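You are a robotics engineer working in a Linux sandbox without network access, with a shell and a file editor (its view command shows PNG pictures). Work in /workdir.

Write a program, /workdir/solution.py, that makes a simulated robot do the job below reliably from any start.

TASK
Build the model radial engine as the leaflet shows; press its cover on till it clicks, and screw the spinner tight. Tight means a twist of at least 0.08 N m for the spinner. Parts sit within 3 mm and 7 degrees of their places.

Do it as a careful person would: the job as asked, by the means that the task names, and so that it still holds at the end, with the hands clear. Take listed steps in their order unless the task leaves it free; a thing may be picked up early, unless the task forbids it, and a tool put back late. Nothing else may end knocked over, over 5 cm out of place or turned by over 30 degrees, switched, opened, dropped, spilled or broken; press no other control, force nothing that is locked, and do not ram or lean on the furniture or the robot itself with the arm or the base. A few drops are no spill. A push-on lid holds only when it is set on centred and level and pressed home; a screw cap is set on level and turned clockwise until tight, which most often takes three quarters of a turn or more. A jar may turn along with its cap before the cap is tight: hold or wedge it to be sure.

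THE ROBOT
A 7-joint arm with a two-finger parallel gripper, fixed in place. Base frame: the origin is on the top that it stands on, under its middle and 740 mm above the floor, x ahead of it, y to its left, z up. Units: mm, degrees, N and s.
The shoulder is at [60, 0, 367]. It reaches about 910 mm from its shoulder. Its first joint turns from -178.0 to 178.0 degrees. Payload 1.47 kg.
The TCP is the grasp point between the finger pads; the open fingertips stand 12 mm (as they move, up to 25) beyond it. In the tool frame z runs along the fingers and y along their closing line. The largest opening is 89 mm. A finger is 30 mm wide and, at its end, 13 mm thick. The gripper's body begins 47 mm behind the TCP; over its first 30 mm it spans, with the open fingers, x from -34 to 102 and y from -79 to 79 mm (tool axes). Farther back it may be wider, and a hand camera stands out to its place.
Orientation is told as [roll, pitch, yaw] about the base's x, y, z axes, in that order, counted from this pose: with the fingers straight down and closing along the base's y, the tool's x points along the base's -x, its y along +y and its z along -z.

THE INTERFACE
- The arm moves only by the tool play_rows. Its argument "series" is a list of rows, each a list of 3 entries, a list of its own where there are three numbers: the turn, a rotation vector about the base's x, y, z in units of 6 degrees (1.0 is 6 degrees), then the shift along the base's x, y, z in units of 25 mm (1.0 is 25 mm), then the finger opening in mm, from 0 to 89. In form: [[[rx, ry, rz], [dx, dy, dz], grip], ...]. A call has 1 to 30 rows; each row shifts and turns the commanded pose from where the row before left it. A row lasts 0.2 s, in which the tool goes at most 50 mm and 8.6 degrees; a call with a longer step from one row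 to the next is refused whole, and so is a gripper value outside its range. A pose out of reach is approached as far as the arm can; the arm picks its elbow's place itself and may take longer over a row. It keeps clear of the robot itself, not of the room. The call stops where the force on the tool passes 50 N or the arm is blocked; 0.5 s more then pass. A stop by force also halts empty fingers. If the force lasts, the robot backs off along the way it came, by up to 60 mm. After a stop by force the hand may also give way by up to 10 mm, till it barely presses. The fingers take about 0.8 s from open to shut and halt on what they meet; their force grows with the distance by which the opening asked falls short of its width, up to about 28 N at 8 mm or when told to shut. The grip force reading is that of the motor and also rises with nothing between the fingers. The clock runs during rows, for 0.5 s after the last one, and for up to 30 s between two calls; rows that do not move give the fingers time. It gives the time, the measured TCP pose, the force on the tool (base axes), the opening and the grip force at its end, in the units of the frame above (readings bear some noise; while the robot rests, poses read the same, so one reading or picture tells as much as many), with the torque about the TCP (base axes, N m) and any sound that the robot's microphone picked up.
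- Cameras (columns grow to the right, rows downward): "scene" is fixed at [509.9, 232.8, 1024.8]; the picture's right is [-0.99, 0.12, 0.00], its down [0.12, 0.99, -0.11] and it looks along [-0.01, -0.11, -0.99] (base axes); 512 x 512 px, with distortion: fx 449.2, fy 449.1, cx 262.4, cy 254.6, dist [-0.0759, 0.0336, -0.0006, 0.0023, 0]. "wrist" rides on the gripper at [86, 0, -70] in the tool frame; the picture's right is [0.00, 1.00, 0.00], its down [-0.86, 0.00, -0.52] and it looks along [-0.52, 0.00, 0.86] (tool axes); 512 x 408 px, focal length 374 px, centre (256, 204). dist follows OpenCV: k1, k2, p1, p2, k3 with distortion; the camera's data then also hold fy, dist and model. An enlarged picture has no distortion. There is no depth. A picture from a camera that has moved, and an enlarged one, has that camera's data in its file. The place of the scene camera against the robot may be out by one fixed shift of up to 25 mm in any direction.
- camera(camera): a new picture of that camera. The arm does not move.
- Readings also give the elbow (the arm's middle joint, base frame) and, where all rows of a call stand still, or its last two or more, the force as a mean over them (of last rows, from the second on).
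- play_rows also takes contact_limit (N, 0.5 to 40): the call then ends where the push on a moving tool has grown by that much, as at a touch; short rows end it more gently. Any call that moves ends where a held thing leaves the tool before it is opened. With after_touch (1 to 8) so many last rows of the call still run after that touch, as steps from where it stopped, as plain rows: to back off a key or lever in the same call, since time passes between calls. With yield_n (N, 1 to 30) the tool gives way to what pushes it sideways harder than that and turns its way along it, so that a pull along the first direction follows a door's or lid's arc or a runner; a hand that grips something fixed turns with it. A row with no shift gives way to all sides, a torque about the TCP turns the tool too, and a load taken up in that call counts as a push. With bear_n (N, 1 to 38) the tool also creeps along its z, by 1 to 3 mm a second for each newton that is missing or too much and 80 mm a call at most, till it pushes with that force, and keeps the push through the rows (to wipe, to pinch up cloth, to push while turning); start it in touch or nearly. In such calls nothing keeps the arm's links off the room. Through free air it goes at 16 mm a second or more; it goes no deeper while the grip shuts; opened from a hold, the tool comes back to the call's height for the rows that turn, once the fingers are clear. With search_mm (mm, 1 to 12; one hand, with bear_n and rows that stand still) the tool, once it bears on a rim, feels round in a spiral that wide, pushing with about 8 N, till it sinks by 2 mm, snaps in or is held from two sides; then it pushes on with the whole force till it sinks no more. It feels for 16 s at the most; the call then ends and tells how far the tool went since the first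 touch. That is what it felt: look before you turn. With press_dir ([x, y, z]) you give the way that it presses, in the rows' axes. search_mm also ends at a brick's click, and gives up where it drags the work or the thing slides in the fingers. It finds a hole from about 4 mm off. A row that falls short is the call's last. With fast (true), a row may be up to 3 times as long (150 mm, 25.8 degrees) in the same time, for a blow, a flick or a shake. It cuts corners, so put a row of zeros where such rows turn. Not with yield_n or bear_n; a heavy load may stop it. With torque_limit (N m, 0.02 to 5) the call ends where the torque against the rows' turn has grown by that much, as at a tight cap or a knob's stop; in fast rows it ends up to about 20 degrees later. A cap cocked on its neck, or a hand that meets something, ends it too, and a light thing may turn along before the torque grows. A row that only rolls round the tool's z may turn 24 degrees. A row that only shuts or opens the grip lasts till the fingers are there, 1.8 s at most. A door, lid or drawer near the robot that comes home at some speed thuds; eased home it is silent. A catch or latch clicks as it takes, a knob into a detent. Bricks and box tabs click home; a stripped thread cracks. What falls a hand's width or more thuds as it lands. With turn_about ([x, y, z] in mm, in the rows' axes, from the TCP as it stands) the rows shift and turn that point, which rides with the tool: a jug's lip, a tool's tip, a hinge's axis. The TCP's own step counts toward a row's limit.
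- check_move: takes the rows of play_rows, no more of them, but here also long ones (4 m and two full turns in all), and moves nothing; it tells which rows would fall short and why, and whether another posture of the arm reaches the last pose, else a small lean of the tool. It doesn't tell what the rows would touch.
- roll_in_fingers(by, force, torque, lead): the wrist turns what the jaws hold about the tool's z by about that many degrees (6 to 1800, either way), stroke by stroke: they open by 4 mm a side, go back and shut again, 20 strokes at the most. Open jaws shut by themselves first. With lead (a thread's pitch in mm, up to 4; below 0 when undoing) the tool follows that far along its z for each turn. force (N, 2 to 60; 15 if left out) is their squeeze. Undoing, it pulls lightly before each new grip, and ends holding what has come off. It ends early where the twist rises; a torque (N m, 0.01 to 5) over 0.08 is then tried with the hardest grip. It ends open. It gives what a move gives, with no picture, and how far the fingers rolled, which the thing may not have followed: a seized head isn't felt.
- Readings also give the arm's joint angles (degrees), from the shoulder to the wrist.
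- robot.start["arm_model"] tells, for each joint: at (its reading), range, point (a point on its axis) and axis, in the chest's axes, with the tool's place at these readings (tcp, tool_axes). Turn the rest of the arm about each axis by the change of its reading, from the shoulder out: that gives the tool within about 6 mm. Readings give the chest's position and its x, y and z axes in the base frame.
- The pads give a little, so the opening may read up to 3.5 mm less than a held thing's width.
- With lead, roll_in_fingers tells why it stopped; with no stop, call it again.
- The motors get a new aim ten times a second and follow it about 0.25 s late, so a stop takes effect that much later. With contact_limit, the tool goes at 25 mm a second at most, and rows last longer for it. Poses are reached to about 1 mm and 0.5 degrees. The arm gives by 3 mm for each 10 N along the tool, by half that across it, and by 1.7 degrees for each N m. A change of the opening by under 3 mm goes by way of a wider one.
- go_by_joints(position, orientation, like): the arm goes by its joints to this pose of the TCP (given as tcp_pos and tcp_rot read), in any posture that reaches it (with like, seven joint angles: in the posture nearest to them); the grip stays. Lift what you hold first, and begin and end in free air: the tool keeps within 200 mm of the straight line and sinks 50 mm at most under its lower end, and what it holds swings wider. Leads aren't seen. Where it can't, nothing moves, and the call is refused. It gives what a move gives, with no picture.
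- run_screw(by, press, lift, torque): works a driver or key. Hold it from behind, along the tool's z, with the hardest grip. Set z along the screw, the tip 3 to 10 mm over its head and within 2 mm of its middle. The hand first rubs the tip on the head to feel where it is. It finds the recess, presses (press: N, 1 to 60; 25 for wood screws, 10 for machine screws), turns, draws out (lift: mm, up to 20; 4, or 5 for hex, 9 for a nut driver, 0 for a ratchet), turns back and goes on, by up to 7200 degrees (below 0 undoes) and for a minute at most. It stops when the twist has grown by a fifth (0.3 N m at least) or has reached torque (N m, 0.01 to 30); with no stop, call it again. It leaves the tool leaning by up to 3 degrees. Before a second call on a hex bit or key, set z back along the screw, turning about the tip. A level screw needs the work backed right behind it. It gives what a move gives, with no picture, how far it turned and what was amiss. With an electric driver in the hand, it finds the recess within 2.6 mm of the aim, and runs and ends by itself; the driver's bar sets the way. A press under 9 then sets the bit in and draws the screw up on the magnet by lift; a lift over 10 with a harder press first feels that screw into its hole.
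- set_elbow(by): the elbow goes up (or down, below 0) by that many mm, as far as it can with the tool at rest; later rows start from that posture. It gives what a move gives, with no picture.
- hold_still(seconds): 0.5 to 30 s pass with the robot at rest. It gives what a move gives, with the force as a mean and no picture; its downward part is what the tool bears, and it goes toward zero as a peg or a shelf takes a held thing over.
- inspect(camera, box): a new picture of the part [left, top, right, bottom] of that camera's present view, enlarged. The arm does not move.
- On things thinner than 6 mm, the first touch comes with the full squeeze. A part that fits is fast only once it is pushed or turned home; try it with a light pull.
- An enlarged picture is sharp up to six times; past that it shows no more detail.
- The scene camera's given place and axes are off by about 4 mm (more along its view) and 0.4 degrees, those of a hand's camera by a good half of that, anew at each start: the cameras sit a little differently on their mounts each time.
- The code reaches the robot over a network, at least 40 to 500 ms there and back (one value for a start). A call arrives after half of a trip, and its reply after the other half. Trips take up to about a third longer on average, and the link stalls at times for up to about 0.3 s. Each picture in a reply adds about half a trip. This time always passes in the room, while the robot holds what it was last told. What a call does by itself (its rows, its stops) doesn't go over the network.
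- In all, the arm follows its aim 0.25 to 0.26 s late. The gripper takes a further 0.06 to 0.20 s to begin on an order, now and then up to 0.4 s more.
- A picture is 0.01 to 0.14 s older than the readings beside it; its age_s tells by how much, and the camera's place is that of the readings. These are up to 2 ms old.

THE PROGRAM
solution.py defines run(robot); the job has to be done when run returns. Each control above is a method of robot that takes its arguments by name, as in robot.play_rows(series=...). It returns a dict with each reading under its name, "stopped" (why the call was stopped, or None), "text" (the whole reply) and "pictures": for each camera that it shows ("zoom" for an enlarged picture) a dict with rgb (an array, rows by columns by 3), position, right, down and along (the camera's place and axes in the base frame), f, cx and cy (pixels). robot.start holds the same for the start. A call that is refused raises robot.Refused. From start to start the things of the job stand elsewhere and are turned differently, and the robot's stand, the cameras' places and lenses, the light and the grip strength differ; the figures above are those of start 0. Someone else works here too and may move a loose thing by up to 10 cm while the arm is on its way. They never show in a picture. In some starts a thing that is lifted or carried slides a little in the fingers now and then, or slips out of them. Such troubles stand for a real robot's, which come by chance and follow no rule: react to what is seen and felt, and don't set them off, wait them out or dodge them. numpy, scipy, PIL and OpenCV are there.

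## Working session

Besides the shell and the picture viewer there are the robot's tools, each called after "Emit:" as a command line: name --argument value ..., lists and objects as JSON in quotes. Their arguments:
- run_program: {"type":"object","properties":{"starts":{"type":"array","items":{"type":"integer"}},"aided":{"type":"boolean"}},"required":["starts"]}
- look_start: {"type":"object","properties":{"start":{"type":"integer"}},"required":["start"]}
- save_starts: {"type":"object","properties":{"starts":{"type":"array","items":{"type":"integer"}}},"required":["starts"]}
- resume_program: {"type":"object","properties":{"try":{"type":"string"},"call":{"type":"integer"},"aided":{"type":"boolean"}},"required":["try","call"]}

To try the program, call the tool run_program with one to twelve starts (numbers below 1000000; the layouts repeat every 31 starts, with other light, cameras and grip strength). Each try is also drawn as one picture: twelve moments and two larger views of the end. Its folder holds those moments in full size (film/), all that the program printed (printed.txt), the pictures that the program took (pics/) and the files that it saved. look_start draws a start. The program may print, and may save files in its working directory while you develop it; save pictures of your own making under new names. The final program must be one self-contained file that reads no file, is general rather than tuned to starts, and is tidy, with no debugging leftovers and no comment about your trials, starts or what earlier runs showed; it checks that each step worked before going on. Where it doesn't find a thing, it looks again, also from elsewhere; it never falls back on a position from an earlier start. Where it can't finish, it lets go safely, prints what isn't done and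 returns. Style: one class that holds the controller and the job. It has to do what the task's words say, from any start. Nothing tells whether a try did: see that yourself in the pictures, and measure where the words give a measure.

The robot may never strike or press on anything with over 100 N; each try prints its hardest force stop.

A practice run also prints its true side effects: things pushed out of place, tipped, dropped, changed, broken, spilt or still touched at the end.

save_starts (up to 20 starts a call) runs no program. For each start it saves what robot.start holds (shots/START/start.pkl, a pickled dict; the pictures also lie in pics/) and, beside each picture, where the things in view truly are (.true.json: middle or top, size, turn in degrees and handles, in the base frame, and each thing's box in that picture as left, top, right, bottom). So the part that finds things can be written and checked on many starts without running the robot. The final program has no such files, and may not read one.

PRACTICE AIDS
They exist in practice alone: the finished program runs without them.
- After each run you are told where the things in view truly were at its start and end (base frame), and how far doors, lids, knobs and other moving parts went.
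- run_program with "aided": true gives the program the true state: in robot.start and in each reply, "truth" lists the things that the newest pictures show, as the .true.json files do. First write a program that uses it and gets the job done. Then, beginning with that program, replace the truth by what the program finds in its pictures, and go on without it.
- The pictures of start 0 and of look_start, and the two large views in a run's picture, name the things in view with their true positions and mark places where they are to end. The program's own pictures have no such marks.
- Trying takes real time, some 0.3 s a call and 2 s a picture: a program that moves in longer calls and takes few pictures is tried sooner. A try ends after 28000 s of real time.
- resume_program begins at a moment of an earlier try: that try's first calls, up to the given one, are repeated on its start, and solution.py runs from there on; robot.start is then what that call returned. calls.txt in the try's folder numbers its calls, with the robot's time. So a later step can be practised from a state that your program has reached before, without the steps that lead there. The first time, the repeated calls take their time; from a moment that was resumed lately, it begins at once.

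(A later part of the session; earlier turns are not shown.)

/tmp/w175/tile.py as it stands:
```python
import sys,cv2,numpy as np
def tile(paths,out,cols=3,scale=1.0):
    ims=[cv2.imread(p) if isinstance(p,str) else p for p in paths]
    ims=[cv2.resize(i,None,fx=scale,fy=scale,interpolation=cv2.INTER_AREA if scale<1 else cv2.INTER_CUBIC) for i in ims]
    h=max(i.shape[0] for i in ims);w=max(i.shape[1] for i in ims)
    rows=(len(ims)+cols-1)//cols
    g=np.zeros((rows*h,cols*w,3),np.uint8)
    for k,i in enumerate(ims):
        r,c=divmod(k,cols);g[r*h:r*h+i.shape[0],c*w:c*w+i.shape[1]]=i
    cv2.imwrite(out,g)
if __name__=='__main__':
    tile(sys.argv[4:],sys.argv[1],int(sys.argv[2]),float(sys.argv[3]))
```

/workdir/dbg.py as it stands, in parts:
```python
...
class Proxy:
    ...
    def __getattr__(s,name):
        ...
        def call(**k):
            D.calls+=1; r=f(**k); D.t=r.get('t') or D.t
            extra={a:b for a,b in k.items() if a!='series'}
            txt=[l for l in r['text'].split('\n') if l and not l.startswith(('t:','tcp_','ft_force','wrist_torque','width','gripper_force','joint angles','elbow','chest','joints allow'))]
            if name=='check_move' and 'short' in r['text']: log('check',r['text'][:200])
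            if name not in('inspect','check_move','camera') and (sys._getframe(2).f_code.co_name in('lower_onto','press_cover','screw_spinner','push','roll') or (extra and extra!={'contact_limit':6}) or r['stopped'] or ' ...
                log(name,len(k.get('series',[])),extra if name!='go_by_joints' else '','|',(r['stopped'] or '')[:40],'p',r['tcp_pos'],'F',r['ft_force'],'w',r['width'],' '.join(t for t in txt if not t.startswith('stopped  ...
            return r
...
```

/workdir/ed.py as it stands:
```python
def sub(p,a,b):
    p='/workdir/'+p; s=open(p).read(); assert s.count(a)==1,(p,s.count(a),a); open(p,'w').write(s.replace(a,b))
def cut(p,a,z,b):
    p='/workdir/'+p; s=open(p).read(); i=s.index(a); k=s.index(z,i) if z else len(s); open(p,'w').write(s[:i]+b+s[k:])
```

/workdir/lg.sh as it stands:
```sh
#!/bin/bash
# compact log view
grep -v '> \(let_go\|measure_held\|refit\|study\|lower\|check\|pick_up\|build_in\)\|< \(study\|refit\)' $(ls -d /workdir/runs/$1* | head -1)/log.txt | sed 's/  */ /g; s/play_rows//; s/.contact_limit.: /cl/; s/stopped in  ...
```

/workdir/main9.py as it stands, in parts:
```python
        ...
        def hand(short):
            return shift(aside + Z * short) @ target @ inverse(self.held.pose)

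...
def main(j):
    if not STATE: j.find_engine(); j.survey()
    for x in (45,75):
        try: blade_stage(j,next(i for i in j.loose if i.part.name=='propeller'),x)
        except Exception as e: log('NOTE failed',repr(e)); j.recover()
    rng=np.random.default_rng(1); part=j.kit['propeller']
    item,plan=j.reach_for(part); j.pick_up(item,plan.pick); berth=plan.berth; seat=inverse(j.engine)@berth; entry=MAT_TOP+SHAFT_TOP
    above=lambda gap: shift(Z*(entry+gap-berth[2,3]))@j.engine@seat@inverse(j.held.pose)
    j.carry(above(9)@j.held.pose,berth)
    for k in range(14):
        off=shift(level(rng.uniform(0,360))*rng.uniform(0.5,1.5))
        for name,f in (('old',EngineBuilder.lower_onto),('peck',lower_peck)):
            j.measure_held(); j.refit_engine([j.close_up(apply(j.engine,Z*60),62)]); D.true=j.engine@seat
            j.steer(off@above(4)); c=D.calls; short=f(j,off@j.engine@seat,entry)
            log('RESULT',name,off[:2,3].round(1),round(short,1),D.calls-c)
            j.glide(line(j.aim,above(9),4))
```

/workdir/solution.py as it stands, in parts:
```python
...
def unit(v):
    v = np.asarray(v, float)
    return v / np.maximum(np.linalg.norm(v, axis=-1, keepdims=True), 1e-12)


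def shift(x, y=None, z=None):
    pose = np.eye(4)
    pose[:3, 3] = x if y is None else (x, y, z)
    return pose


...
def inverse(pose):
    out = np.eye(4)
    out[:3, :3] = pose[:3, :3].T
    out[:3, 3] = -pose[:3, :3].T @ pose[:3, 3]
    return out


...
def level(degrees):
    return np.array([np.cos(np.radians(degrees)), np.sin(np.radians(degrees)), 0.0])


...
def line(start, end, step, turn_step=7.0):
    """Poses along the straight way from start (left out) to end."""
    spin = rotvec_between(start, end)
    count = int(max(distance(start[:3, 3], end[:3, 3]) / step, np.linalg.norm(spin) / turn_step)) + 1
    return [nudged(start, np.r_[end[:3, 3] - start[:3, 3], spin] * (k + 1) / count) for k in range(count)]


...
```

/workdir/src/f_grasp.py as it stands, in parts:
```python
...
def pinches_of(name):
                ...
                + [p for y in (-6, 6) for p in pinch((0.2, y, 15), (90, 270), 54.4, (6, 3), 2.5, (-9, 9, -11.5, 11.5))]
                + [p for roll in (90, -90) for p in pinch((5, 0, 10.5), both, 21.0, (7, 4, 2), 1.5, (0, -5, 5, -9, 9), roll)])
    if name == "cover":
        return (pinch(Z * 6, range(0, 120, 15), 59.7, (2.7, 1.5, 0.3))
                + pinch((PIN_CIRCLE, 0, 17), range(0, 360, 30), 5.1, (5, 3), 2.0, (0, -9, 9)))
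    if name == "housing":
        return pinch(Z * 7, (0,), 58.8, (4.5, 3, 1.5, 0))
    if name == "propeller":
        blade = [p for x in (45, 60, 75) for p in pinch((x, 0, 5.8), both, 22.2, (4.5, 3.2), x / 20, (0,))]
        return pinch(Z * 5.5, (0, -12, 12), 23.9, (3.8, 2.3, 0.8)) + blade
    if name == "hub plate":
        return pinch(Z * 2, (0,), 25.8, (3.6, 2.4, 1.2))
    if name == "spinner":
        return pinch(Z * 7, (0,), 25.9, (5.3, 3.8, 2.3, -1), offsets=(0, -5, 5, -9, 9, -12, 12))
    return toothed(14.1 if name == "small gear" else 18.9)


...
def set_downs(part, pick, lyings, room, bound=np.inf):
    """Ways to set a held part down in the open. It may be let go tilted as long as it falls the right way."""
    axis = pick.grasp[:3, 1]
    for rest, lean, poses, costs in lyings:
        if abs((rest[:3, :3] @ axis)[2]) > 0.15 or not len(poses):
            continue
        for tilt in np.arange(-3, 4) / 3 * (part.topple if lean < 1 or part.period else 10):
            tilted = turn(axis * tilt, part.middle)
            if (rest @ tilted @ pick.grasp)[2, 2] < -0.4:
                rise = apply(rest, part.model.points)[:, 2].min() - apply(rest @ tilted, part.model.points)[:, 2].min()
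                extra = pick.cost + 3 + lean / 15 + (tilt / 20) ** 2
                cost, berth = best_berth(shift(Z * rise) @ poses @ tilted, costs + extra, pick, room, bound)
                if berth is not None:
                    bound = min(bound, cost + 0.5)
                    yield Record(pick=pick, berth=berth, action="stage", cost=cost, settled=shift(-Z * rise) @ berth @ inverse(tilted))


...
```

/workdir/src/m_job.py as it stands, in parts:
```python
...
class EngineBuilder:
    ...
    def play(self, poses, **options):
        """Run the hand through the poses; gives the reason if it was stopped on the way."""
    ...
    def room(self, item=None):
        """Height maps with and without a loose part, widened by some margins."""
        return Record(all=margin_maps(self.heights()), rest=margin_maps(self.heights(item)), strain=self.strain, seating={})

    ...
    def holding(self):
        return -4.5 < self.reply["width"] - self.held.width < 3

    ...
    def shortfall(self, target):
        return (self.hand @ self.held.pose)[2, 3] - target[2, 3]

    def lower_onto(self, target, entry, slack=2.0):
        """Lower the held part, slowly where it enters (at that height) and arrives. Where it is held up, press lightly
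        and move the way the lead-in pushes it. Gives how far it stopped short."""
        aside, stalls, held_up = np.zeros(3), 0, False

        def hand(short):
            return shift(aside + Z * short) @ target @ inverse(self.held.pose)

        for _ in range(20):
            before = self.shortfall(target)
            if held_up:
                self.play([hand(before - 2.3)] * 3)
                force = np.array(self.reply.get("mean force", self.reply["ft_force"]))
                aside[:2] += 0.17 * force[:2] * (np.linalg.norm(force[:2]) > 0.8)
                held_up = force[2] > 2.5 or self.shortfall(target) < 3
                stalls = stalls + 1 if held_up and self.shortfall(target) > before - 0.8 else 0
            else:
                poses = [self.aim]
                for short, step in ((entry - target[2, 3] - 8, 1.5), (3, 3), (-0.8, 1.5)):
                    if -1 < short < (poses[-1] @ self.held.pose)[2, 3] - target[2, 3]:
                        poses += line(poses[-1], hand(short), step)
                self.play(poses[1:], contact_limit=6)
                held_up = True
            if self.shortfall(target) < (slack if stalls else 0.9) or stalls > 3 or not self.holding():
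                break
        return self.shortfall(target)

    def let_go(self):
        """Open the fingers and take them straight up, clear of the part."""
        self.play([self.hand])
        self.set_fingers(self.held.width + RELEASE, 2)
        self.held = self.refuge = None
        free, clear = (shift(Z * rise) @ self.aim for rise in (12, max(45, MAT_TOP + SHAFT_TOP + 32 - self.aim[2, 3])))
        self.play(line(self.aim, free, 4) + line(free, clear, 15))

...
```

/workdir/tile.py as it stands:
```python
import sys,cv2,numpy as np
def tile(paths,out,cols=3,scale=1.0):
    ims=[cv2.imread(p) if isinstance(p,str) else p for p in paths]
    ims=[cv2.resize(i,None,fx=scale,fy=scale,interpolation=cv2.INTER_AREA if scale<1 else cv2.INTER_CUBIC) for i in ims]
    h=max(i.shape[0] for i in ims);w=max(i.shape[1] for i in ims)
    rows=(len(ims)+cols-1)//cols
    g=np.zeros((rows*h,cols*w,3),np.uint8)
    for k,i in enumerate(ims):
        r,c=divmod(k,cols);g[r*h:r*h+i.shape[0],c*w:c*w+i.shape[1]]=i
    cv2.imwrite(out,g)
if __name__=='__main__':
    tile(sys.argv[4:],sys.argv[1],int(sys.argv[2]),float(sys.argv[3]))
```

```bash
cd /workdir && ./lg.sh 042_start191 200 | awk -F'[][ ]+' '$2>=36' | cut -c1-170 | head -60; python3 tile.py /tmp/a.jpg 3 1 runs/042_start191/ov*_held.jpg
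```

```text
[37 61.3] exhau 729,-19 t0 m63; ignit 815,112 t0 m58; prope 247,-43 t1 m70; housi 712,248 t1 m77; spinn 668,117 t2 m82; cover 608,-17 t1 m67; cylin 412,72 t5 m39; cylin 2
[43 93.2] locate propeller [246.85 -42.66 9.57] yaw 88.4 tilt 0.7 m 0.72 off [-0.55 -0.05 -0.28] sunk 0.58 green 0.0
[43 93.2] NOTE forced propeller [206. -26. 36. 10. 4. 115.] [393. 34. 64. -0. -3. 176.] [48.63 -0. 26.37]
[46 98.4] fit go_in 1 d [0.07 0.08 -0.21] [-0.27 0.13 0.09] m 0.69
[46 98.4] fit go_in 3 d [0.09 0.05 -0.39] [-0.17 0.04 0.09] m 0.70
[50 109.5] picked w 21.7 [-23 -8 -8 176 25 19 36]
[50 109.5] > stage 
[53 115.0] hfit [-0.19 -1.12 0.05] [-0.11 0.03 1.1] 0.57 [148, 159]
[54 119.8]  15 {cl6} | p [389.0, 217.9, 64.1] F [0.3, -0.7, 0.0] w 21.7 
[54 119.8] < lower_onto -0.08513712873532242
[63 132.3] locate propeller [355.14 201.21 10.34] yaw 29.1 tilt 0.5 m 0.73 off [5.23 4.75 0.34] sunk -0.25 green 0.0
[63 132.3] tumbled: same
[63 132.3] NOTE forced propeller [283. 36. 37. 0. -0. 173.] [275. 35. 37. -0. -0. 175.] [75. 0. 26.69]
[66 162.7] fit go_in 1 d [0.06 -0.42 -0.03] [-0.1 -0.25 -0.02] m 0.64
[66 162.7] fit go_in 3 d [-0.01 -0.13 -0.23] [-0.01 -0.1 0.05] m 0.68
[70 173.0] !! pick_up RuntimeError('the fingers missed the propeller') w 33.0 [290.7, 164.1, 36.4]
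[70 173.0] NOTE failed RuntimeError('the fingers missed the propeller')
[70 173.0] > recover
[71 176.0] > survey
[83 188.7] exhau 729,-19 t1 m62; ignit 815,112 t0 m58; prope 355,201 t0 m72; housi 711,248 t1 m75; spinn 668,117 t2 m83; cover 609,-17 t1 m69; cylin 290,25 t3 m39; cylin 
[83 188.7] > search_engine propeller
[89 223.3] fit refit_engine 2 d [-0.13 -0.1 -0.01] [-0. 0. -0.] m 0.42
[89 223.3] NOTE lumps propeller [] [6303, 5771]
[95 232.6] locate propeller [355.1 201.67 9.92] yaw 26.3 tilt 0.4 m 0.75 off [-0. 0.14 0.6] sunk 0.16 green 0.0
[95 232.6] tumbled: same
[95 232.6] plan plan propeller seat cost 0.0 (0.0) w23.9 o11 [357. 34. 37. 0. -0. 184.] [475. 15. 126. -0. 0. 177.] tcp [0. 0. 27.1] t0.0
[98 258.7] fit go_in 1 d [-0.15 -0.09 -0.09] [0.16 0.09 0.01] m 0.70
[98 258.7] fit go_in 3 d [-0.05 -0.02 -0.14] [0.07 0.08 0.] m 0.73
[102 269.7] picked w 23.5 [-26 19 53 150 -40 24 25]
[105 273.2] hfit [-0.31 0.42 -0.03] [0.03 0.06 -0.31] 0.52 [119, 132, 61, 62, 64, 61, 64, 64]
[106 273.2] fit refit_engine 1 d [0.07 0.22 -0.] [0. 0. -0.08] m 0.51
[108 280.3]  18 {cl6} | STOP13 p [520.1, 120.2, 139.7] F [1.2, 0.0, 0.5] w 23.5 
[109 281.8]  3 {} | p [520.2, 120.2, 139.7] F [0.2, -1.1, 4.1] w 23.5 mean force: [0.59, -0.28, 4.17]
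[110 283.4]  3 {} | p [520.2, 120.2, 139.7] F [0.7, 0.2, 4.6] w 23.5 mean force: [0.29, -0.1, 4.24]
[111 284.9]  3 {} | p [520.1, 120.2, 139.7] F [0.3, -0.4, 3.6] w 23.5 mean force: [0.41, -0.18, 4.32]
[112 286.4]  3 {} | p [520.1, 120.2, 139.7] F [1.5, -0.6, 4.8] w 23.5 mean force: [0.43, -0.18, 3.87]
[112 286.4] < lower_onto 13.028149568595609
[112 286.4] RESULT old [-1.4 -0.1] 13.0 5
[114 288.9] hfit [-0.16 -0.16 -0.01] [0.01 0.05 -0.07] 0.57 [125, 129, 64, 65, 64, 61, 63, 63]
[115 288.9] fit refit_engine 1 d [0.05 -0.19 0.] [0. 0. 0.01] m 0.50
[117 295.8]  18 {cl6} | STOP13 p [520.1, 119.7, 139.8] F [0.7, 0.0, 0.4] w 23.5 
[118 297.4] 13.1 F [0. 0.2 4.] at [-0.8 -0.6] aside [-0.4 0.4]
[118 297.4] Traceback (most recent call last):
 File "solution.py", line 2039, in run
 try: main(j)
 ~~~~^^^
 File "solution.py", line 1915, in main
 j.steer(off@above(4)); c=D.calls; short=f(j,off@j.engine@seat,entry)
 ~^^^^^^^^^^^^^^^^^^^^^^^^^^^
 File "solution.py", line 1877, in lower_peck
 self.play([hand(before + 1.5)] * 2 * (stalls > 0 and before > 5) + [hand(before - 2.3)] * 3)
 ~~~~~~~~~~~~~~~~~~~~~~~~~^~~~~~~~~~~~~~~~~~~~~~~~~~~~~
TypeError: can't multiply sequence by non-int of type 'numpy.bool'
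```

View /tmp/a.jpg

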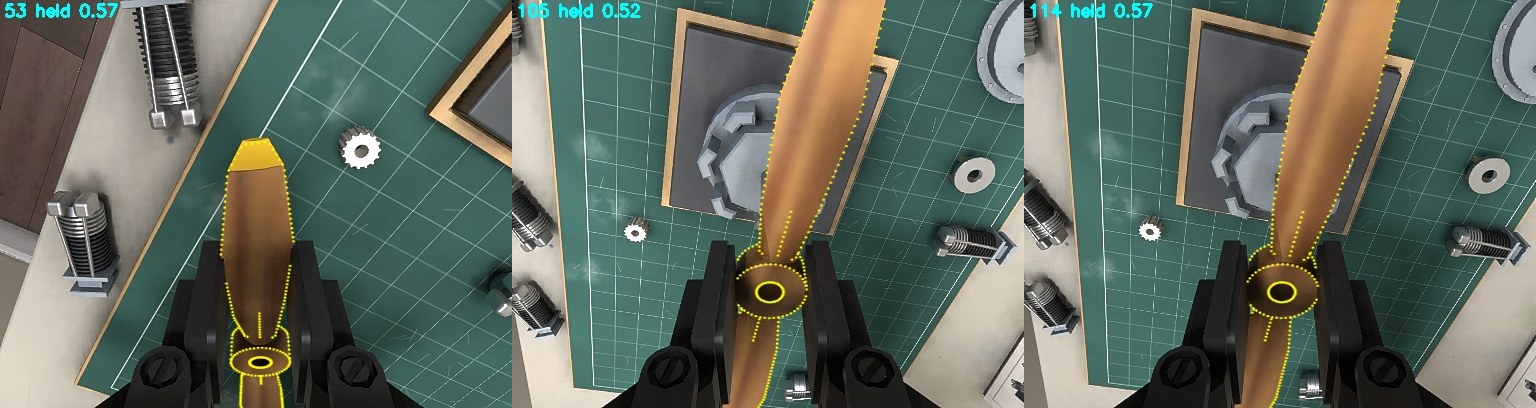

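```bash
cd /workdir && python3 - <<'E'
from ed import *
sub('main9.py','[hand(before + 1.5)] * 2 * (stalls > 0 and before > 5)','[hand(before + 1.5)] * 2 * int(stalls > 0 and before > 5)')
sub('main9.py','for x in (45,75):','for x in (60,75):')
sub('src/f_grasp.py','extra = pick.cost + 3 + lean / 15 + (tilt / 20) ** 2','extra = pick.cost + 3 + lean / 15 + (tilt / 20) ** 2 + max(rise - 12, 0)')
sub('dbg.py',"if name not in('inspect','check_move','camera') and (","if name not in('inspect','check_move','camera') and (sys._getframe(3).f_code.co_name=='pick_up' and sys._getframe(2).f_code.co_name=='set_fingers' or ")
E
python3 mkd.py main9.py
```

```text
2041 /workdir/solution.py
```

Emit:
run_program --starts '[191]'

```text
start 191: the program ran to its end; ended at 701 s after 335 calls; force stops 0; side effects: eng prop is still touched; picture: runs/043_start191/film.png
truly, at the start (base frame, mm): exhaust ring middle [729.0, -19.0, 16.0], turned -4.0 degrees; finned cylinder middle [476.0, -38.0, 21.0], turned 90.0 degrees; finned cylinder middle [564.0, 279.0, 11.0], turned -172.0 degrees; finned cylinder middle [413.0, 73.0, 21.0], turned 92.0 degrees; finned cylinder middle [290.0, 26.0, 21.0], turned 102.0 degrees; finned cylinder middle [428.0, 281.0, 11.0], turned -146.0 degrees; finned cylinder middle [330.0, 280.0, 11.0], turned 27.0 degrees; finned cylinder middle [306.0, 108.0, 21.0], turned 12.0 degrees; ignition ring middle [815.0, 112.0, 16.0], turned 8.0 degrees; large gear middle [793.0, 211.0, 15.0], turned -107.0 degrees; small gear middle [639.0, 61.0, 15.0], turned 144.0 degrees; small gear middle [651.0, 251.0, 15.0], turned 168.0 degrees; small gear middle [434.0, 197.0, 15.0], turned 63.0 degrees; gear housing middle [711.0,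 248.0, 22.0], turned 176.0 degrees; propeller middle [247.0, -43.0, 16.0], turned 88.0 degrees; hub plate middle [526.0, -15.0, 19.0], turned 180.0 degrees
truly, at the end (base frame, mm): exhaust ring middle [729.0, -19.0, 16.0], turned -4.0 degrees; finned cylinder middle [476.0, -38.0, 21.0], turned 89.0 degrees; finned cylinder middle [564.0, 279.0, 11.0], turned -172.0 degrees; finned cylinder middle [413.0, 73.0, 21.0], turned 92.0 degrees; finned cylinder middle [290.0, 26.0, 21.0], turned 102.0 degrees; finned cylinder middle [428.0, 281.0, 11.0], turned -146.0 degrees; finned cylinder middle [330.0, 280.0, 11.0], turned 27.0 degrees; finned cylinder middle [306.0, 108.0, 21.0], turned 12.0 degrees; ignition ring middle [815.0, 112.0, 16.0], turned 8.0 degrees; large gear middle [793.0, 211.0, 15.0], turned -107.0 degrees; small gear middle [639.0, 61.0, 15.0], turned 144.0 degrees; small gear middle [651.0, 251.0, 15.0], turned 168.0 degrees; small gear middle [434.0, 197.0, 15.0], turned 63.0 degrees; gear housing middle [711.0, 248.0, 22.0], turned 176.0 degrees; propeller middle [520.0, 120.0, 142.0], turned -180.0 degrees; hub plate middle [526.0, -15.0, 19.0], turned 180.0 degrees
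built 0 robot t 701.0 real 1315 calls 335
```

```bash
cd /workdir && ./lg.sh 043_start191 200 | awk -F'[][ ]+' '$2>=40 && $2<=105' | cut -c1-150 | grep -v "fit " | head -30; grep -E "RESULT| at \[" runs/043_start191/log.txt | cut -c14-100
```

```text
[43 87.8] locate propeller [246.7 -42.62 9.35] yaw 88.4 tilt 0.7 m 0.71 off [-0.74 0. -0.3] sunk 0.78 green 0.0
[43 87.8] NOTE forced propeller [209. -28. 34. 27. 13. 117.] [400. 34. 63. 1. 17. 176.] [55.44 -0. 23.89]
[49 101.6]  2 {} | p [246.4, -98.6, 33.5] F [-0.3, 0.8, 0.0] w 21.5 mean force: [-0.07, -0.12, 0.17]
[50 104.2] picked w 21.5 [-26 8 -21 159 36 42 11]
[50 104.2] > stage 
[54 114.9]  15 {cl6} | p [395.6, 221.2, 63.5] F [0.6, 0.7, 0.2] w 21.5 
[54 114.9] < lower_onto 0.14063565956845636
[63 127.6] locate propeller [354.68 204.64 10.19] yaw 26.8 tilt 0.4 m 0.76 off [4.74 8.23 0.19] sunk -0.11 green 0.0
[63 127.6] tumbled: same
[63 127.6] NOTE forced propeller [285. 37. 37. 0. -0. 170.] [275. 35. 37. -0. -0. 175.] [75. 0. 26.69]
[69 167.6]  2 {} | p [288.6, 170.0, 38.3] F [-0.1, -0.8, 4.8] w 13.8 mean force: [-0.28, -0.96, 3.15]
[70 169.7]  2 {} | p [288.8, 170.1, 38.0] F [-0.4, -0.2, -0.2] w 33.5 mean force: [-0.09, -0.49, 1.13]
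[70 169.7] !! pick_up RuntimeError('the fingers missed the propeller') w 33.5 [288.8, 170.1, 38.0]
[70 169.7] NOTE failed RuntimeError('the fingers missed the propeller')
[70 169.7] > recover
[71 172.8] > survey
[83 185.4] exhau 730,-19 t1 m62; ignit 815,112 t0 m56; prope 355,206 t0 m71; housi 712,248 t1 m72; spinn 668,117 t2 m82; cover 608,-17 t1 m69; cylin 2
[83 185.4] > search_engine propeller
[89 215.9] NOTE lumps propeller [] [4887, 4567]
[95 225.0] locate propeller [354.23 205.8 9.79] yaw 20.2 tilt 0.5 m 0.75 off [-0.37 -0.08 0.55] sunk 0.31 green 0.0
[95 225.0] tumbled: same
[95 225.0] plan plan propeller seat cost 0.0 (0.0) w23.9 o11 [359. 35. 37. 1. -0. 177.] [475. 15. 126. -0. 0. 177.] tcp [0. 0. 27.1] t0.1
[101 262.6]  2 {} | p [353.8, 206.1, 37.0] F [-0.7, 0.0, 0.2] w 23.5 mean force: [0.14, -0.05, 0.1]
[102 265.4] picked w 23.5 [-19 17 47 150 -34 21 27]
  RESULT old [-1.4 -0.1] -0.8 1
      24.9 F [ 1.4  0.2 -0. ] at [-0.8 -0.2] aside [0.2 0. ]
  RESULT peck [-1.4 -0.1] -0.7 3
  RESULT old [0.9 1.1] 27.0 5
      26.9 F [-0.  -0.1  4.1] at [1.5 0.8] aside [-0.4  0.4]
      26.8 F [-1.5 -0.4  4.8] at [0.6 2. ] aside [-1.3  0.2]
      24.8 F [ 0.1 -0.3 -0.2] at [-0.6  0.4] aside [-1.3  0.2]
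      12.7 F [ 0.3 -4.5  3.8] at [0.  0.7] aside [-1.2 -1.2]
      12.9 F [-0.6 -3.6  6.1] at [-0.3  0.7] aside [-1.4 -2.4]
      9.9 F [1.5 0.  0.1] at [-0.7 -0.2] aside [-1.1 -2.4]
  RESULT peck [0.9 1.1] -1.3 9
  RESULT old [-0.3  0.9] -1.4 1
      10.8 F [ 0.5 -1.6  0.5] at [-0.   0.4] aside [ 0.1 -0.3]
  RESULT peck [-0.3  0.9] -0.4 3
  RESULT old [ 0.4 -0.8] 12.7 5
  RESULT peck [ 0.4 -0.8] -1.2 1
  RESULT old [-0.5 -0.2] -1.6 1
      9.6 F [ 0.1  1.8 -0.2] at [-0.4 -0.5] aside [0.  0.3]
  RESULT peck [-0.5 -0.2] -1.8 3
  RESULT old [ 0. -1.] 12.6 5
      12.6 F [-2.   1.   4.8] at [ 0.1 -0.5] aside [-0.9  0.4]
      12.8 F [-1.2  0.1  2.7] at [-0.5 -0.3] aside [-1.7  0.5]
      12.8 F [-0.3  0.3  2.9] at [-0.9 -0.1] aside [-1.3  1. ]
      11.4 F [0.2 0.1 0.3] at [-0.7  0.2] aside [-1.3  1. ]
  RESULT peck [ 0. -1.] -0.4 6
  RESULT old [-0.6  1.1] -0.5 3
  RESULT peck [-0.6  1.1] 0.0 1
  RESULT old [-0.3  0.9] -0.7 1
      23.8 F [-0.  -0.3 -0.2] at [ 0.6 -0. ] aside [0. 0.]
      12.4 F [-2.3 -0.8  4.8] at [0.2 0.2] aside [-0.9 -0.4]
      10.5 F [ 0.6 -0.5 -0.2] at [-0.6  0. ] aside [-0.8 -0.4]
  RESULT peck [-0.3  0.9] 0.6 6
  RESULT old [0.6 0.7] 26.5 5
      26.5 F [-2.6  0.2  6.4] at [1.2 1.3] aside [-1.   0.1]
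      24.3 F [ 0.3 -0.3 -0.3] at [-0.5  0.6] aside [-1.   0.1]
      10.2 F [ 0.5 -0.3  0.1] at [-0.7  0.3] aside [-1.   0.1]
  RESULT peck [0.6 0.7] 0.6 6
  RESULT old [0.2 0.7] -1.9 1
      12.6 F [-2.2 -2.   4.8] at [0.2 0.6] aside [-0.8 -0.7]
      10.1 F [-0.  -0.6  1.1] at [-0.7  0.6] aside [-0.8 -0.7]
  RESULT peck [0.2 0.7] -0.9 4
  RESULT old [ 0.  -0.8] 12.6 5
      10.1 F [-1.1  1.4 -0.3] at [ 0.  -0.5] aside [-0.2  0.2]
  RESULT peck [ 0.  -0.8] 0.2 3
  RESULT old [-1.5  0.1] 0.1 3
      12.5 F [ 0.3 -1.4  3.9] at [-1.1 -0.1] aside [ 0.2 -0.8]
      10.3 F [ 2.5 -0.7  0.3] at [-1.  -0.3] aside [ 0.6 -0.9]
  RESULT peck [-1.5  0.1] -1.2 4
  RESULT old [ 1.2 -0.3] 12.4 8
      26.4 F [-0.9 -1.2  3.8] at [ 1.1 -0. ] aside [-0.5 -0.7]
      24.3 F [-0.5  1.1  0.3] at [-0.2 -0.9] aside [-0.6 -0.5]
      12.6 F [-5.7  0.7  7.6] at [ 0.  -0.8] aside [-2.2 -0.3]
      12.6 F [-2.   0.4  4.5] at [-0.2 -0.9] aside [-3.1 -0.1]
      10.5 F [ 0.2  0.  -0.4] at [-1.  -0.2] aside [-3.1 -0.1]
  RESULT peck [ 1.2 -0.3] -0.9 8
  RESULT old [-0.8 -0.2] -1.2 1
      12.6 F [-1.2  0.   3.6] at [ 0.  -0.6] aside [-0.8  0. ]
      10.7 F [ 1.5 -0.   0.3] at [-1.1 -0.5] aside [-0.6 -0. ]
  RESULT peck [-0.8 -0.2] -1.3 4
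```

```bash
cd /workdir && python3 - <<'E'
from ed import *
M='src/m_job.py'
cut(M,'    def lower_onto(self','    def let_go(self):','''    def lower_onto(self, target, entry, slack=2.0):
        """Lower the held part, slowly where it enters (at that height) and arrives. Where it is held up, press lightly and
        move the way it is pushed; if it rests on a ledge, lift it and try again beside. Gives how far it stopped short."""
        aside, stalls, held_up = np.zeros(3), 0, False

        def hand(short):
            return shift(aside + Z * short) @ target @ inverse(self.held.pose)

        for _ in range(24):
            before = self.shortfall(target)
            on_ledge = before > 5
            if held_up:
                self.play(([hand(before + 1.5)] * 2 if stalls and on_ledge else []) + [hand(before - 2.3)] * 3)
                force = np.array(self.reply.get("mean force", self.reply["ft_force"]))
                push = force * (1, 1, 0) * (np.linalg.norm(force[:2]) > 0.8)
                held_up = force[2] > 2.5 or self.shortfall(target) < 3
                stalls = stalls + 1 if held_up and self.shortfall(target) > before - 0.8 else 0
                aside += 0.17 * push
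                if stalls and on_ledge:
                    aside += 0.6 * (unit(push) if push.any() else level(137.5 * stalls))
            else:
                poses = [self.aim]
                for short, step in ((entry - target[2, 3] - 8, 1.5), (3, 3), (-0.8, 1.5)):
                    if -1 < short < (poses[-1] @ self.held.pose)[2, 3] - target[2, 3]:
                        poses += line(poses[-1], hand(short), step)
                self.play(poses[1:], contact_limit=6)
                held_up = True
            if self.shortfall(target) < (slack if stalls else 0.9) or stalls > (5 if on_ledge else 3) or not self.holding():
                break
        return self.shortfall(target)

''')
sub('src/f_grasp.py','for x in (45, 60, 75) for p','for x in (45, 58) for p')
E
cat mk.sh; ./mk.sh; awk 'length>130{n++} length>140{m++} END{print n,m}' solution.py; awk 'length>132{print FILENAME":"FNR": "$0}' src/*.py; python3 -m pyflakes solution.py 2>&1 | head
```

```text
#!/bin/bash
python3 - "$@" <<'P'
import sys,glob
parts=[open(f).read().strip('\n') for f in sorted(glob.glob('/workdir/src/[a-y]_*.py'))+sys.argv[1:]]
out=''
for p in parts:
    out+=('' if not out else '\n\n' if p.startswith('    ') else '\n\n\n')+p
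open('/workdir/solution.py','w').write(out+'\n')
P
python3 -c "compile(open('/workdir/solution.py').read(),'s','exec')"; wc -l /workdir/solution.py
1864 /workdir/solution.py
29 8
src/b_kit.py:58:     that its edges match a picture of it; tilt: how far it may lean on the mat's edge; rests: turns to its other ways of lying; raised: it lies on rails."""
src/b_kit.py:81:              kit_part("propeller", propeller_solids(), 180, "warm", 0.4, 8), kit_part("housing", [housing], 0, "blue", 0.25, 20, crease=40),
src/d_hand.py:166:     return np.minimum(clearance(heights, spread(hands, points), overhang), clearance(heights, wrist_of(hands)[..., None, :] + underside))
src/e_find.py:48:     specks = cv2.erode(cv2.morphologyEx(ramp(contrast, 0.12, 0.22), cv2.MORPH_CLOSE, np.ones((7, 7))), np.ones((9, 9))) * (outside > 7)
src/e_find.py:223:     rays = np.dstack([*np.meshgrid(*[(np.arange(n) - c) / now.f for n, c in zip(now.rgb.shape[1::-1], now.centre)]), np.ones(now.rgb.shape[:2])]) @ now.axes
src/e_find.py:228:         old = pixels(np.log(cv2.GaussianBlur(before.rgb.astype(np.float32), (0, 0), 1.0) + 25), project(before, apply(motion, points)))
src/e_find.py:230:         gap = new - np.clip(new, cv2.erode(old, window), cv2.dilate(old, window)) + np.clip(old, cv2.erode(new, window), cv2.dilate(new, window)) - old
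src/e_find.py:260:     marks = [pixels(cv2.dilate(change, np.ones((5, 5))), project(view, points[~hidden(view.eye, points, hiding, 2.0)])[None]).ravel()
src/f_grasp.py:31:         barrel = [p for yaw, cost in ((0, 0.0), (180, 0.4)) for p in pinch((5, 0, 10), (yaw,), 19.9, (7, 5.5, 4, 2.5), cost, (0, -3, 3, -7, 7))]
src/f_grasp.py:112:             squeeze = np.array([squeeze_cost(room.rest, hands[batch[same]], width, gap, True) + extra for gap, extra in ((11, 0), (6, 0.6), (3.5, 1.5))])
src/f_grasp.py:179:     return [(rest, lean, *staging_poses(part, rest, room, mat)) for rest, lean in leans if lean < min(angle(pose[:3, 2], Z) + 40, 100)]
src/f_grasp.py:196:                     yield Record(pick=pick, berth=berth, action="stage", cost=cost, settled=shift(-Z * rise) @ berth @ inverse(tilted))
src/f_grasp.py:234:             if pick.opening < FULL_OPENING and squeeze_cost(room.rest, pick.hand[None], pick.width, pick.opening - pick.width, True) < np.inf:
src/m_job.py:96:         return WALL_X - ELBOW_RADIUS - apply(inverse(self.engine), elbow_path(self.arm, self.reply["joint angles"], poses))[:, 0].max()
src/m_job.py:183:         self.engine, self.camera_error, match = calibrate(self.case, *rough_mounting(self.case, self.engine, centre, pictures), pictures)
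src/m_job.py:388:         return distance(apply(pose, held.part.middle), apply(expected, held.part.middle)) > 2.5 or angle(pose[:3, 2], expected[:3, 2]) > 5
src/m_job.py:392:         rigid = joined([(np.eye(4), self.case)] + [(item.pose, item.part.model) for item in self.built if item.part.name == "cover"])
src/m_job.py:505:         self.note(self.robot.roll_in_fingers(by=degrees, force=15, torque=0.12 if degrees > 0 else 0.3, lead=1.1 * np.sign(degrees)))
src/m_job.py:512:         coaxial = shift(*self.engine[:2, 3], top[2, 3] + 2.5 + fingertip(self.held.width)) @ turn(Z * (heading(self.hand[:3, 1]) - 90)) @ FINGERS_DOWN
src/m_job.py:559:         items = sorted((item for item in self.loose if item.part is part), key=lambda item: (item.pose[2, 2] < 0.9, abs(polar(item.pose)[0] - 480)))
src/m_job.py:563:             near = sorted((other for other in self.loose if other is not item), key=lambda other: distance(other.middle, item.middle))
src/m_job.py:564:             yield from ((other, staging_plans) for other in near[:3] if distance(other.middle, item.middle) < 90 + other.part.radius)
python3.13: No module named pyflakes
```

```bash
cd /workdir && ls runs | tr '\n' ' '; echo; ls runs/030_start98 | head -20 | tr '\n' ' '; echo; grep -E "SEAT|!!|NOTE|fetch" runs/030_start98/log.txt | cut -c1-150 | head -50
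```

```text
002_start7 003_start7 004_start7 005_start7 006_start7 007_start7 008_start11 008_start2 009_start1 009_start10 009_start12 009_start13 009_start15 009_start3 009_start4 009_start7 009_start9 010_start0 011_start0 012_start0 013_start0 014_start0 015_start0 016_start0 017_start0 018_start0 019_start0 020_start0 021_start0 022_start0 023_start0 024_start0 025_start32 025_start33 025_start34 025_start35 025_start36 025_start37 025_start38 025_start39 026_start40 026_start41 026_start42 026_start43 026_start44 026_start45 026_start46 027_start62 027_start64 027_start66 027_start71 027_start73 027_start74 028_start65 028_start69 028_start72 029_start100 029_start64 029_start69 029_start72 030_start101 030_start103 030_start105 030_start106 030_start107 030_start108 030_start131 030_start94 030_start95 030_start96 030_start98 030_start99 031_start2 032_start99 033_start11 034_start11 035_start130 035_start138 036_start130 036_start138 037_start14 038_start14 038_start45 038_start76 039_start36 039_start39 039_start62 040_start39 040_start62 041_start156 041_start157 041_start158 041_start159 041_start161 041_start162 041_start164 041_start165 041_start166 041_start167 041_start168 041_start170 042_start191 043_start191 
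calls.txt film.png log.txt ov0036_0_study.jpg ov0036_1_study.jpg ov0039_2_go_in.jpg ov0039_3_go_in.jpg ov0046_4_held.jpg ov0047_5_refit_engine.jpg ov0056_6_refit_engine.jpg ov0057_7_seat.jpg ov0063_8_study.jpg ov0063_9_study.jpg ov0069_0_go_in.jpg ov0069_1_go_in.jpg ov0076_2_held.jpg ov0086_3_study.jpg ov0086_4_study.jpg ov0089_5_go_in.jpg ov0089_6_go_in.jpg 
[  30   43.5]  > fetch exhaust ring
[  57  109.1]      SEAT [-0.1   1.12 -0.21] yaw 0.9 tilt 0.6 [0.46, 0.56, 0.57, 0.18]
[  57  109.1]  > fetch cylinder
[ 110  195.8]      SEAT [-0.03 -0.24 -0.23] yaw 0.2 tilt 0.8 [0.34, 0.32, 0.26, 0.24]
[ 110  195.8]  > fetch cylinder
[ 166  273.8]      SEAT [ 0.03 -0.01  3.71] yaw -0.9 tilt 1.6 [0.22, 0.27, 0.23, 0.26]
[ 166  273.8]  > fetch cylinder
[ 197  334.5]      !! pick_up RuntimeError('the fingers met something at the cylinder') w 25.5 [413.2, 75.9, 49.8]
[ 221  380.2]      !! pick_up RuntimeError('the fingers met something at the cylinder') w 25.9 [412.8, 85.2, 49.3]
[ 245  429.1]      !! pick_up RuntimeError('the fingers met something at the cylinder') w 25.7 [413.9, 75.3, 49.9]
[ 284  494.2]      SEAT [ 0.01  0.1  -0.78] yaw -0.1 tilt 2.1 [0.32, 0.27, 0.2, 0.18]
[ 284  494.2]  > fetch cylinder
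[ 311  533.1]      SEAT [ 0.11 -0.16  0.83] yaw 0.2 tilt 1.4 [0.44, 0.44, 0.31, 0.25]
[ 311  533.1]  > fetch cylinder
[ 341  576.5]      SEAT [ 0.04  0.2  -0.63] yaw -0.2 tilt 2.3 [0.33, 0.25, 0.21, 0.19]
[ 341  576.5]  > fetch cylinder
[ 368  612.7]      SEAT [ 0.04 -0.23  1.04] yaw 0.0 tilt 1.2 [0.45, 0.45, 0.27, 0.26]
[ 368  612.7]  > fetch cylinder
[ 396  654.6]      SEAT [-0.04 -0.23 -0.8 ] yaw 0.3 tilt 1.9 [0.46, 0.39, 0.28, 0.26]
[ 396  654.6]  > fetch cover
[ 431  697.1]      SEAT [-0.06 -0.07  0.22] yaw 0.4 tilt 0.2 [0.51, 0.51, 0.51, 0.16]
[ 431  697.1]  > fetch ignition ring
[ 458  733.4]      SEAT [ 0.14 -0.41  0.87] yaw 0.7 tilt 0.2 [0.53, 0.53, 0.31, 0.29]
[ 458  733.4]  > fetch small gear
[ 472  756.0]      !! pick_up RuntimeError('the fingers met something at the small gear') w 24.5 [429.2, 194.4, 46.1]
[ 513  819.8]      SEAT [0.02 0.02 1.03] yaw 0.1 tilt 0.1 [0.42, 0.42, 0.09, 0.1]
[ 513  819.8]  > fetch small gear
[ 542  858.6]      SEAT [0.02 0.06 0.75] yaw 0.2 tilt 0.4 [0.44, 0.44, 0.08, 0.08]
[ 542  858.6]  > fetch small gear
[ 571  894.9]      SEAT [0.02 0.07 1.05] yaw -0.2 tilt 0.6 [0.24, 0.21, 0.13, 0.08]
[ 571  894.9]  > fetch large gear
[ 599  941.0]      SEAT [0.03 0.25 0.49] yaw 0.1 tilt 1.2 [0.33, 0.33, 0.09, 0.09]
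[ 599  941.0]  > fetch housing
[ 631  983.2]      SEAT [0.27 0.4  0.51] yaw 0.3 tilt 0.2 [0.63, 0.62, 0.62, 0.14]
[ 631  983.2]  > fetch propeller
[ 662 1031.0]      SEAT [-0.03 -0.12 -0.02] yaw -0.1 tilt 0.3 [0.68, 0.68, 0.68, 0.68]
[ 662 1031.0]  > fetch hub plate
[ 689 1067.1]      SEAT [-0.04  0.22 -0.28] yaw -0.0 tilt 0.7 [0.55, 0.55, 0.52, 0.18]
[ 689 1067.1]  > fetch spinner
[ 728 1188.5]      SEAT [-0.02 -0.02  0.79] yaw -0.1 tilt 0.9 [0.6, 0.61, 0.61, 0.13]
```

```bash
cd /workdir && awk -F'[][ ]+' '$2>=130 && $2<=260' runs/030_start98/log.txt | cut -c1-230 | head -60; ls runs/030_start98/*seat.jpg | tr '\n' ' '
```

```text
[ 130  228.4]      > refit_engine 
[ 130  228.4]        fit refit_engine 1 d [ 0.38 -0.06  0.  ] [0.   0.   0.17] m 0.34
[ 130  228.4]      < refit_engine 0.3422787392854767
[ 133  231.9]      > lower_onto  66.0
[ 134  235.2]        play_rows 16 {'contact_limit': 6} | stopped in row 14: the force on the tool p [594.2, 136.5, 83.3] F [-1.0, 0.2, -0.1] w 19.9 
[ 135  236.3]        play_rows 3 {} |  p [594.2, 136.4, 83.5] F [-3.6, 0.6, 2.2] w 19.9 mean force: [-2.53, 0.61, 2.8]
[ 136  237.5]        play_rows 3 {} |  p [594.2, 136.3, 83.4] F [-0.8, 0.8, 4.0] w 19.9 mean force: [-2.54, 1.52, 3.56]
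[ 137  238.7]        play_rows 3 {} |  p [594.1, 136.3, 83.4] F [-1.0, 1.4, 3.2] w 19.9 mean force: [-1.06, 0.77, 3.25]
[ 138  239.9]        play_rows 3 {} |  p [594.1, 136.3, 83.4] F [-0.6, 0.6, 3.7] w 19.9 mean force: [-1.06, 1.01, 3.27]
[ 138  239.9]      < lower_onto 6.81424262107673
[ 139  242.1]      > measure_held
[ 140  242.1]      hfit [-0.05 -0.3   0.01] [ 0.    0.03 -0.2 ] 0.24
[ 140  242.1]      hfit [-0.74 -0.44 -0.85] [-0.46  2.08 -0.19] 0.30
[ 141  242.1]      > refit_engine 
[ 141  242.1]        fit refit_engine 1 d [-0.01  0.15  0.  ] [-0.    0.    0.03] m 0.33
[ 141  242.1]      < refit_engine 0.32712661391693487
[ 142  243.7]      > lower_onto  66.0
[ 143  247.2]        play_rows 16 {'contact_limit': 6} | stopped in row 15: the force on the tool p [593.0, 137.0, 82.8] F [0.8, -0.2, 1.3] w 19.9 
[ 144  248.4]        play_rows 3 {} |  p [593.2, 137.1, 82.4] F [-1.8, -0.4, 3.5] w 19.9 mean force: [-0.9, -0.01, 3.43]
[ 145  249.6]        play_rows 3 {} |  p [593.1, 137.2, 82.6] F [1.1, -0.3, 3.5] w 19.9 mean force: [0.91, -0.48, 3.2]
[ 146  250.8]        play_rows 3 {} |  p [593.1, 137.1, 82.6] F [2.2, 2.2, 2.1] w 19.9 mean force: [1.87, 0.91, 2.19]
[ 147  252.1]        play_rows 2 {'contact_limit': 6} | stopped in row 2: the force on the tool  p [593.1, 137.1, 82.5] F [0.3, 1.2, 1.9] w 19.9 
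[ 148  253.2]        play_rows 3 {} |  p [593.1, 137.4, 82.2] F [-2.0, 0.3, 4.7] w 19.9 mean force: [-1.95, -0.18, 5.8]
[ 149  254.4]        play_rows 3 {} |  p [593.2, 137.3, 81.9] F [-3.8, 0.7, 6.8] w 19.9 mean force: [-2.67, 0.65, 6.62]
[ 150  255.6]        play_rows 3 {} |  p [593.2, 137.3, 81.9] F [-2.2, 0.9, 6.7] w 19.9 mean force: [-2.61, 0.01, 7.28]
[ 151  256.8]        play_rows 3 {} |  p [593.1, 137.2, 81.9] F [-0.4, 0.0, 6.2] w 19.9 mean force: [-1.29, 0.41, 6.26]
[ 151  256.8]      < lower_onto 3.5624414821355046
[ 152  259.3]      > measure_held
[ 153  259.3]      hfit [-0.07  0.43 -0.  ] [ 0.02  0.01 -0.33] 0.31
[ 153  259.3]      hfit [-0.13  0.44 -0.04] [ 0.1   0.05 -0.33] 0.31
[ 154  259.3]      > refit_engine 
[ 154  259.3]        fit refit_engine 1 d [-0.26 -0.08  0.  ] [ 0.    0.   -0.07] m 0.32
[ 154  259.3]      < refit_engine 0.3199920603594293
[ 157  262.8]      > lower_onto  66.0
[ 158  266.4]        play_rows 15 {'contact_limit': 6} |  p [593.3, 136.3, 79.2] F [1.1, -0.4, 4.2] w 19.9 
[ 159  267.6]        play_rows 3 {} |  p [593.2, 136.3, 78.8] F [2.2, -0.1, 3.9] w 19.9 mean force: [2.59, 0.24, 3.46]
[ 159  267.6]      < lower_onto 0.4205919777876588
[ 159  267.6]      > let_go
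[ 162  272.1]      > check_seat  
[ 165  273.8]        > refit_engine 
[ 165  273.8]          fit refit_engine 1 d [-0.22  0.03  0.  ] [ 0.   -0.   -0.06] m 0.44
[ 165  273.8]        < refit_engine 0.4422108445035772
[ 166  273.8]      SEAT [ 0.03 -0.01  3.71] yaw -0.9 tilt 1.6 [0.22, 0.27, 0.23, 0.26]
[ 166  273.8]  > fetch cylinder
[ 166  273.8]    > study cylinder
[ 172  279.7]      locate cylinder [564.69 278.34   0.64] yaw -172.5 tilt 0.7 m 0.33 off [-0.41  0.05  0.19] sunk -0.33 green 0.0
[ 172  279.7]    < study True
[ 172  279.7]    plan plan cylinder stage cost 5.1 (1.5) w54.4 o11 [578.  29.  26.   0.   1. 248.] [654.   1.  35.  -0.  -0. 179.] tcp [ 0.2 -4.  25.4] t8.4
[ 174  293.4]    > pick_up cylinder 
[ 175  293.4]      fit go_in 1 d [-0.25  0.45 -0.1 ] [-0.09 -0.02  0.07] m 0.32
[ 175  293.4]      fit go_in 3 d [-0.05 -0.07 -0.6 ] [-0.44 -0.44  0.23] m 0.31
[ 179  302.0]    picked w 54.2 [ 12  43  19 101 -19  40 -56]
[ 179  302.0]    > stage 
[ 181  306.3]      > measure_held
[ 182  306.3]      hfit [ 0.72 -0.78 -0.  ] [-0.   -0.   -0.04] 0.30
[ 182  306.3]      hfit [ 0.76 -0.78 -0.06] [-0.03 -0.17 -0.01] 0.31
[ 182  306.3]      > lower_onto  17.992196912227257 10
[ 183  310.3]        play_rows 15 {'contact_limit': 6} |  p [714.2, 8.9, 36.7] F [1.0, 1.0, -0.2] w 54.2 
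[ 183  310.3]      < lower_onto 0.027168982672860054
[ 183  310.3]      > let_go
runs/030_start98/ov0057_7_seat.jpg runs/030_start98/ov0110_0_seat.jpg runs/030_start98/ov0166_2_seat.jpg runs/030_start98/ov0284_7_seat.jpg runs/030_start98/ov0311_5_seat.jpg runs/030_start98/ov0341_3_seat.jpg runs/030_start98/ov0368_1_seat.jpg runs/030_start98/ov0396_9_seat.jpg runs/030_start98/ov0431_7_seat.jpg runs/030_start98/ov0458_5_seat.jpg runs/030_start98/ov0513_7_seat.jpg runs/030_start98/ov0542_5_seat.jpg runs/030_start98/ov0571_3_seat.jpg runs/030_start98/ov0599_1_seat.jpg runs/030_start98/ov0631_9_seat.jpg runs/030_start98/ov0662_7_seat.jpg runs/030_start98/ov0689_5_seat.jpg runs/030_start98/ov0728_3_seat.jpg 
```

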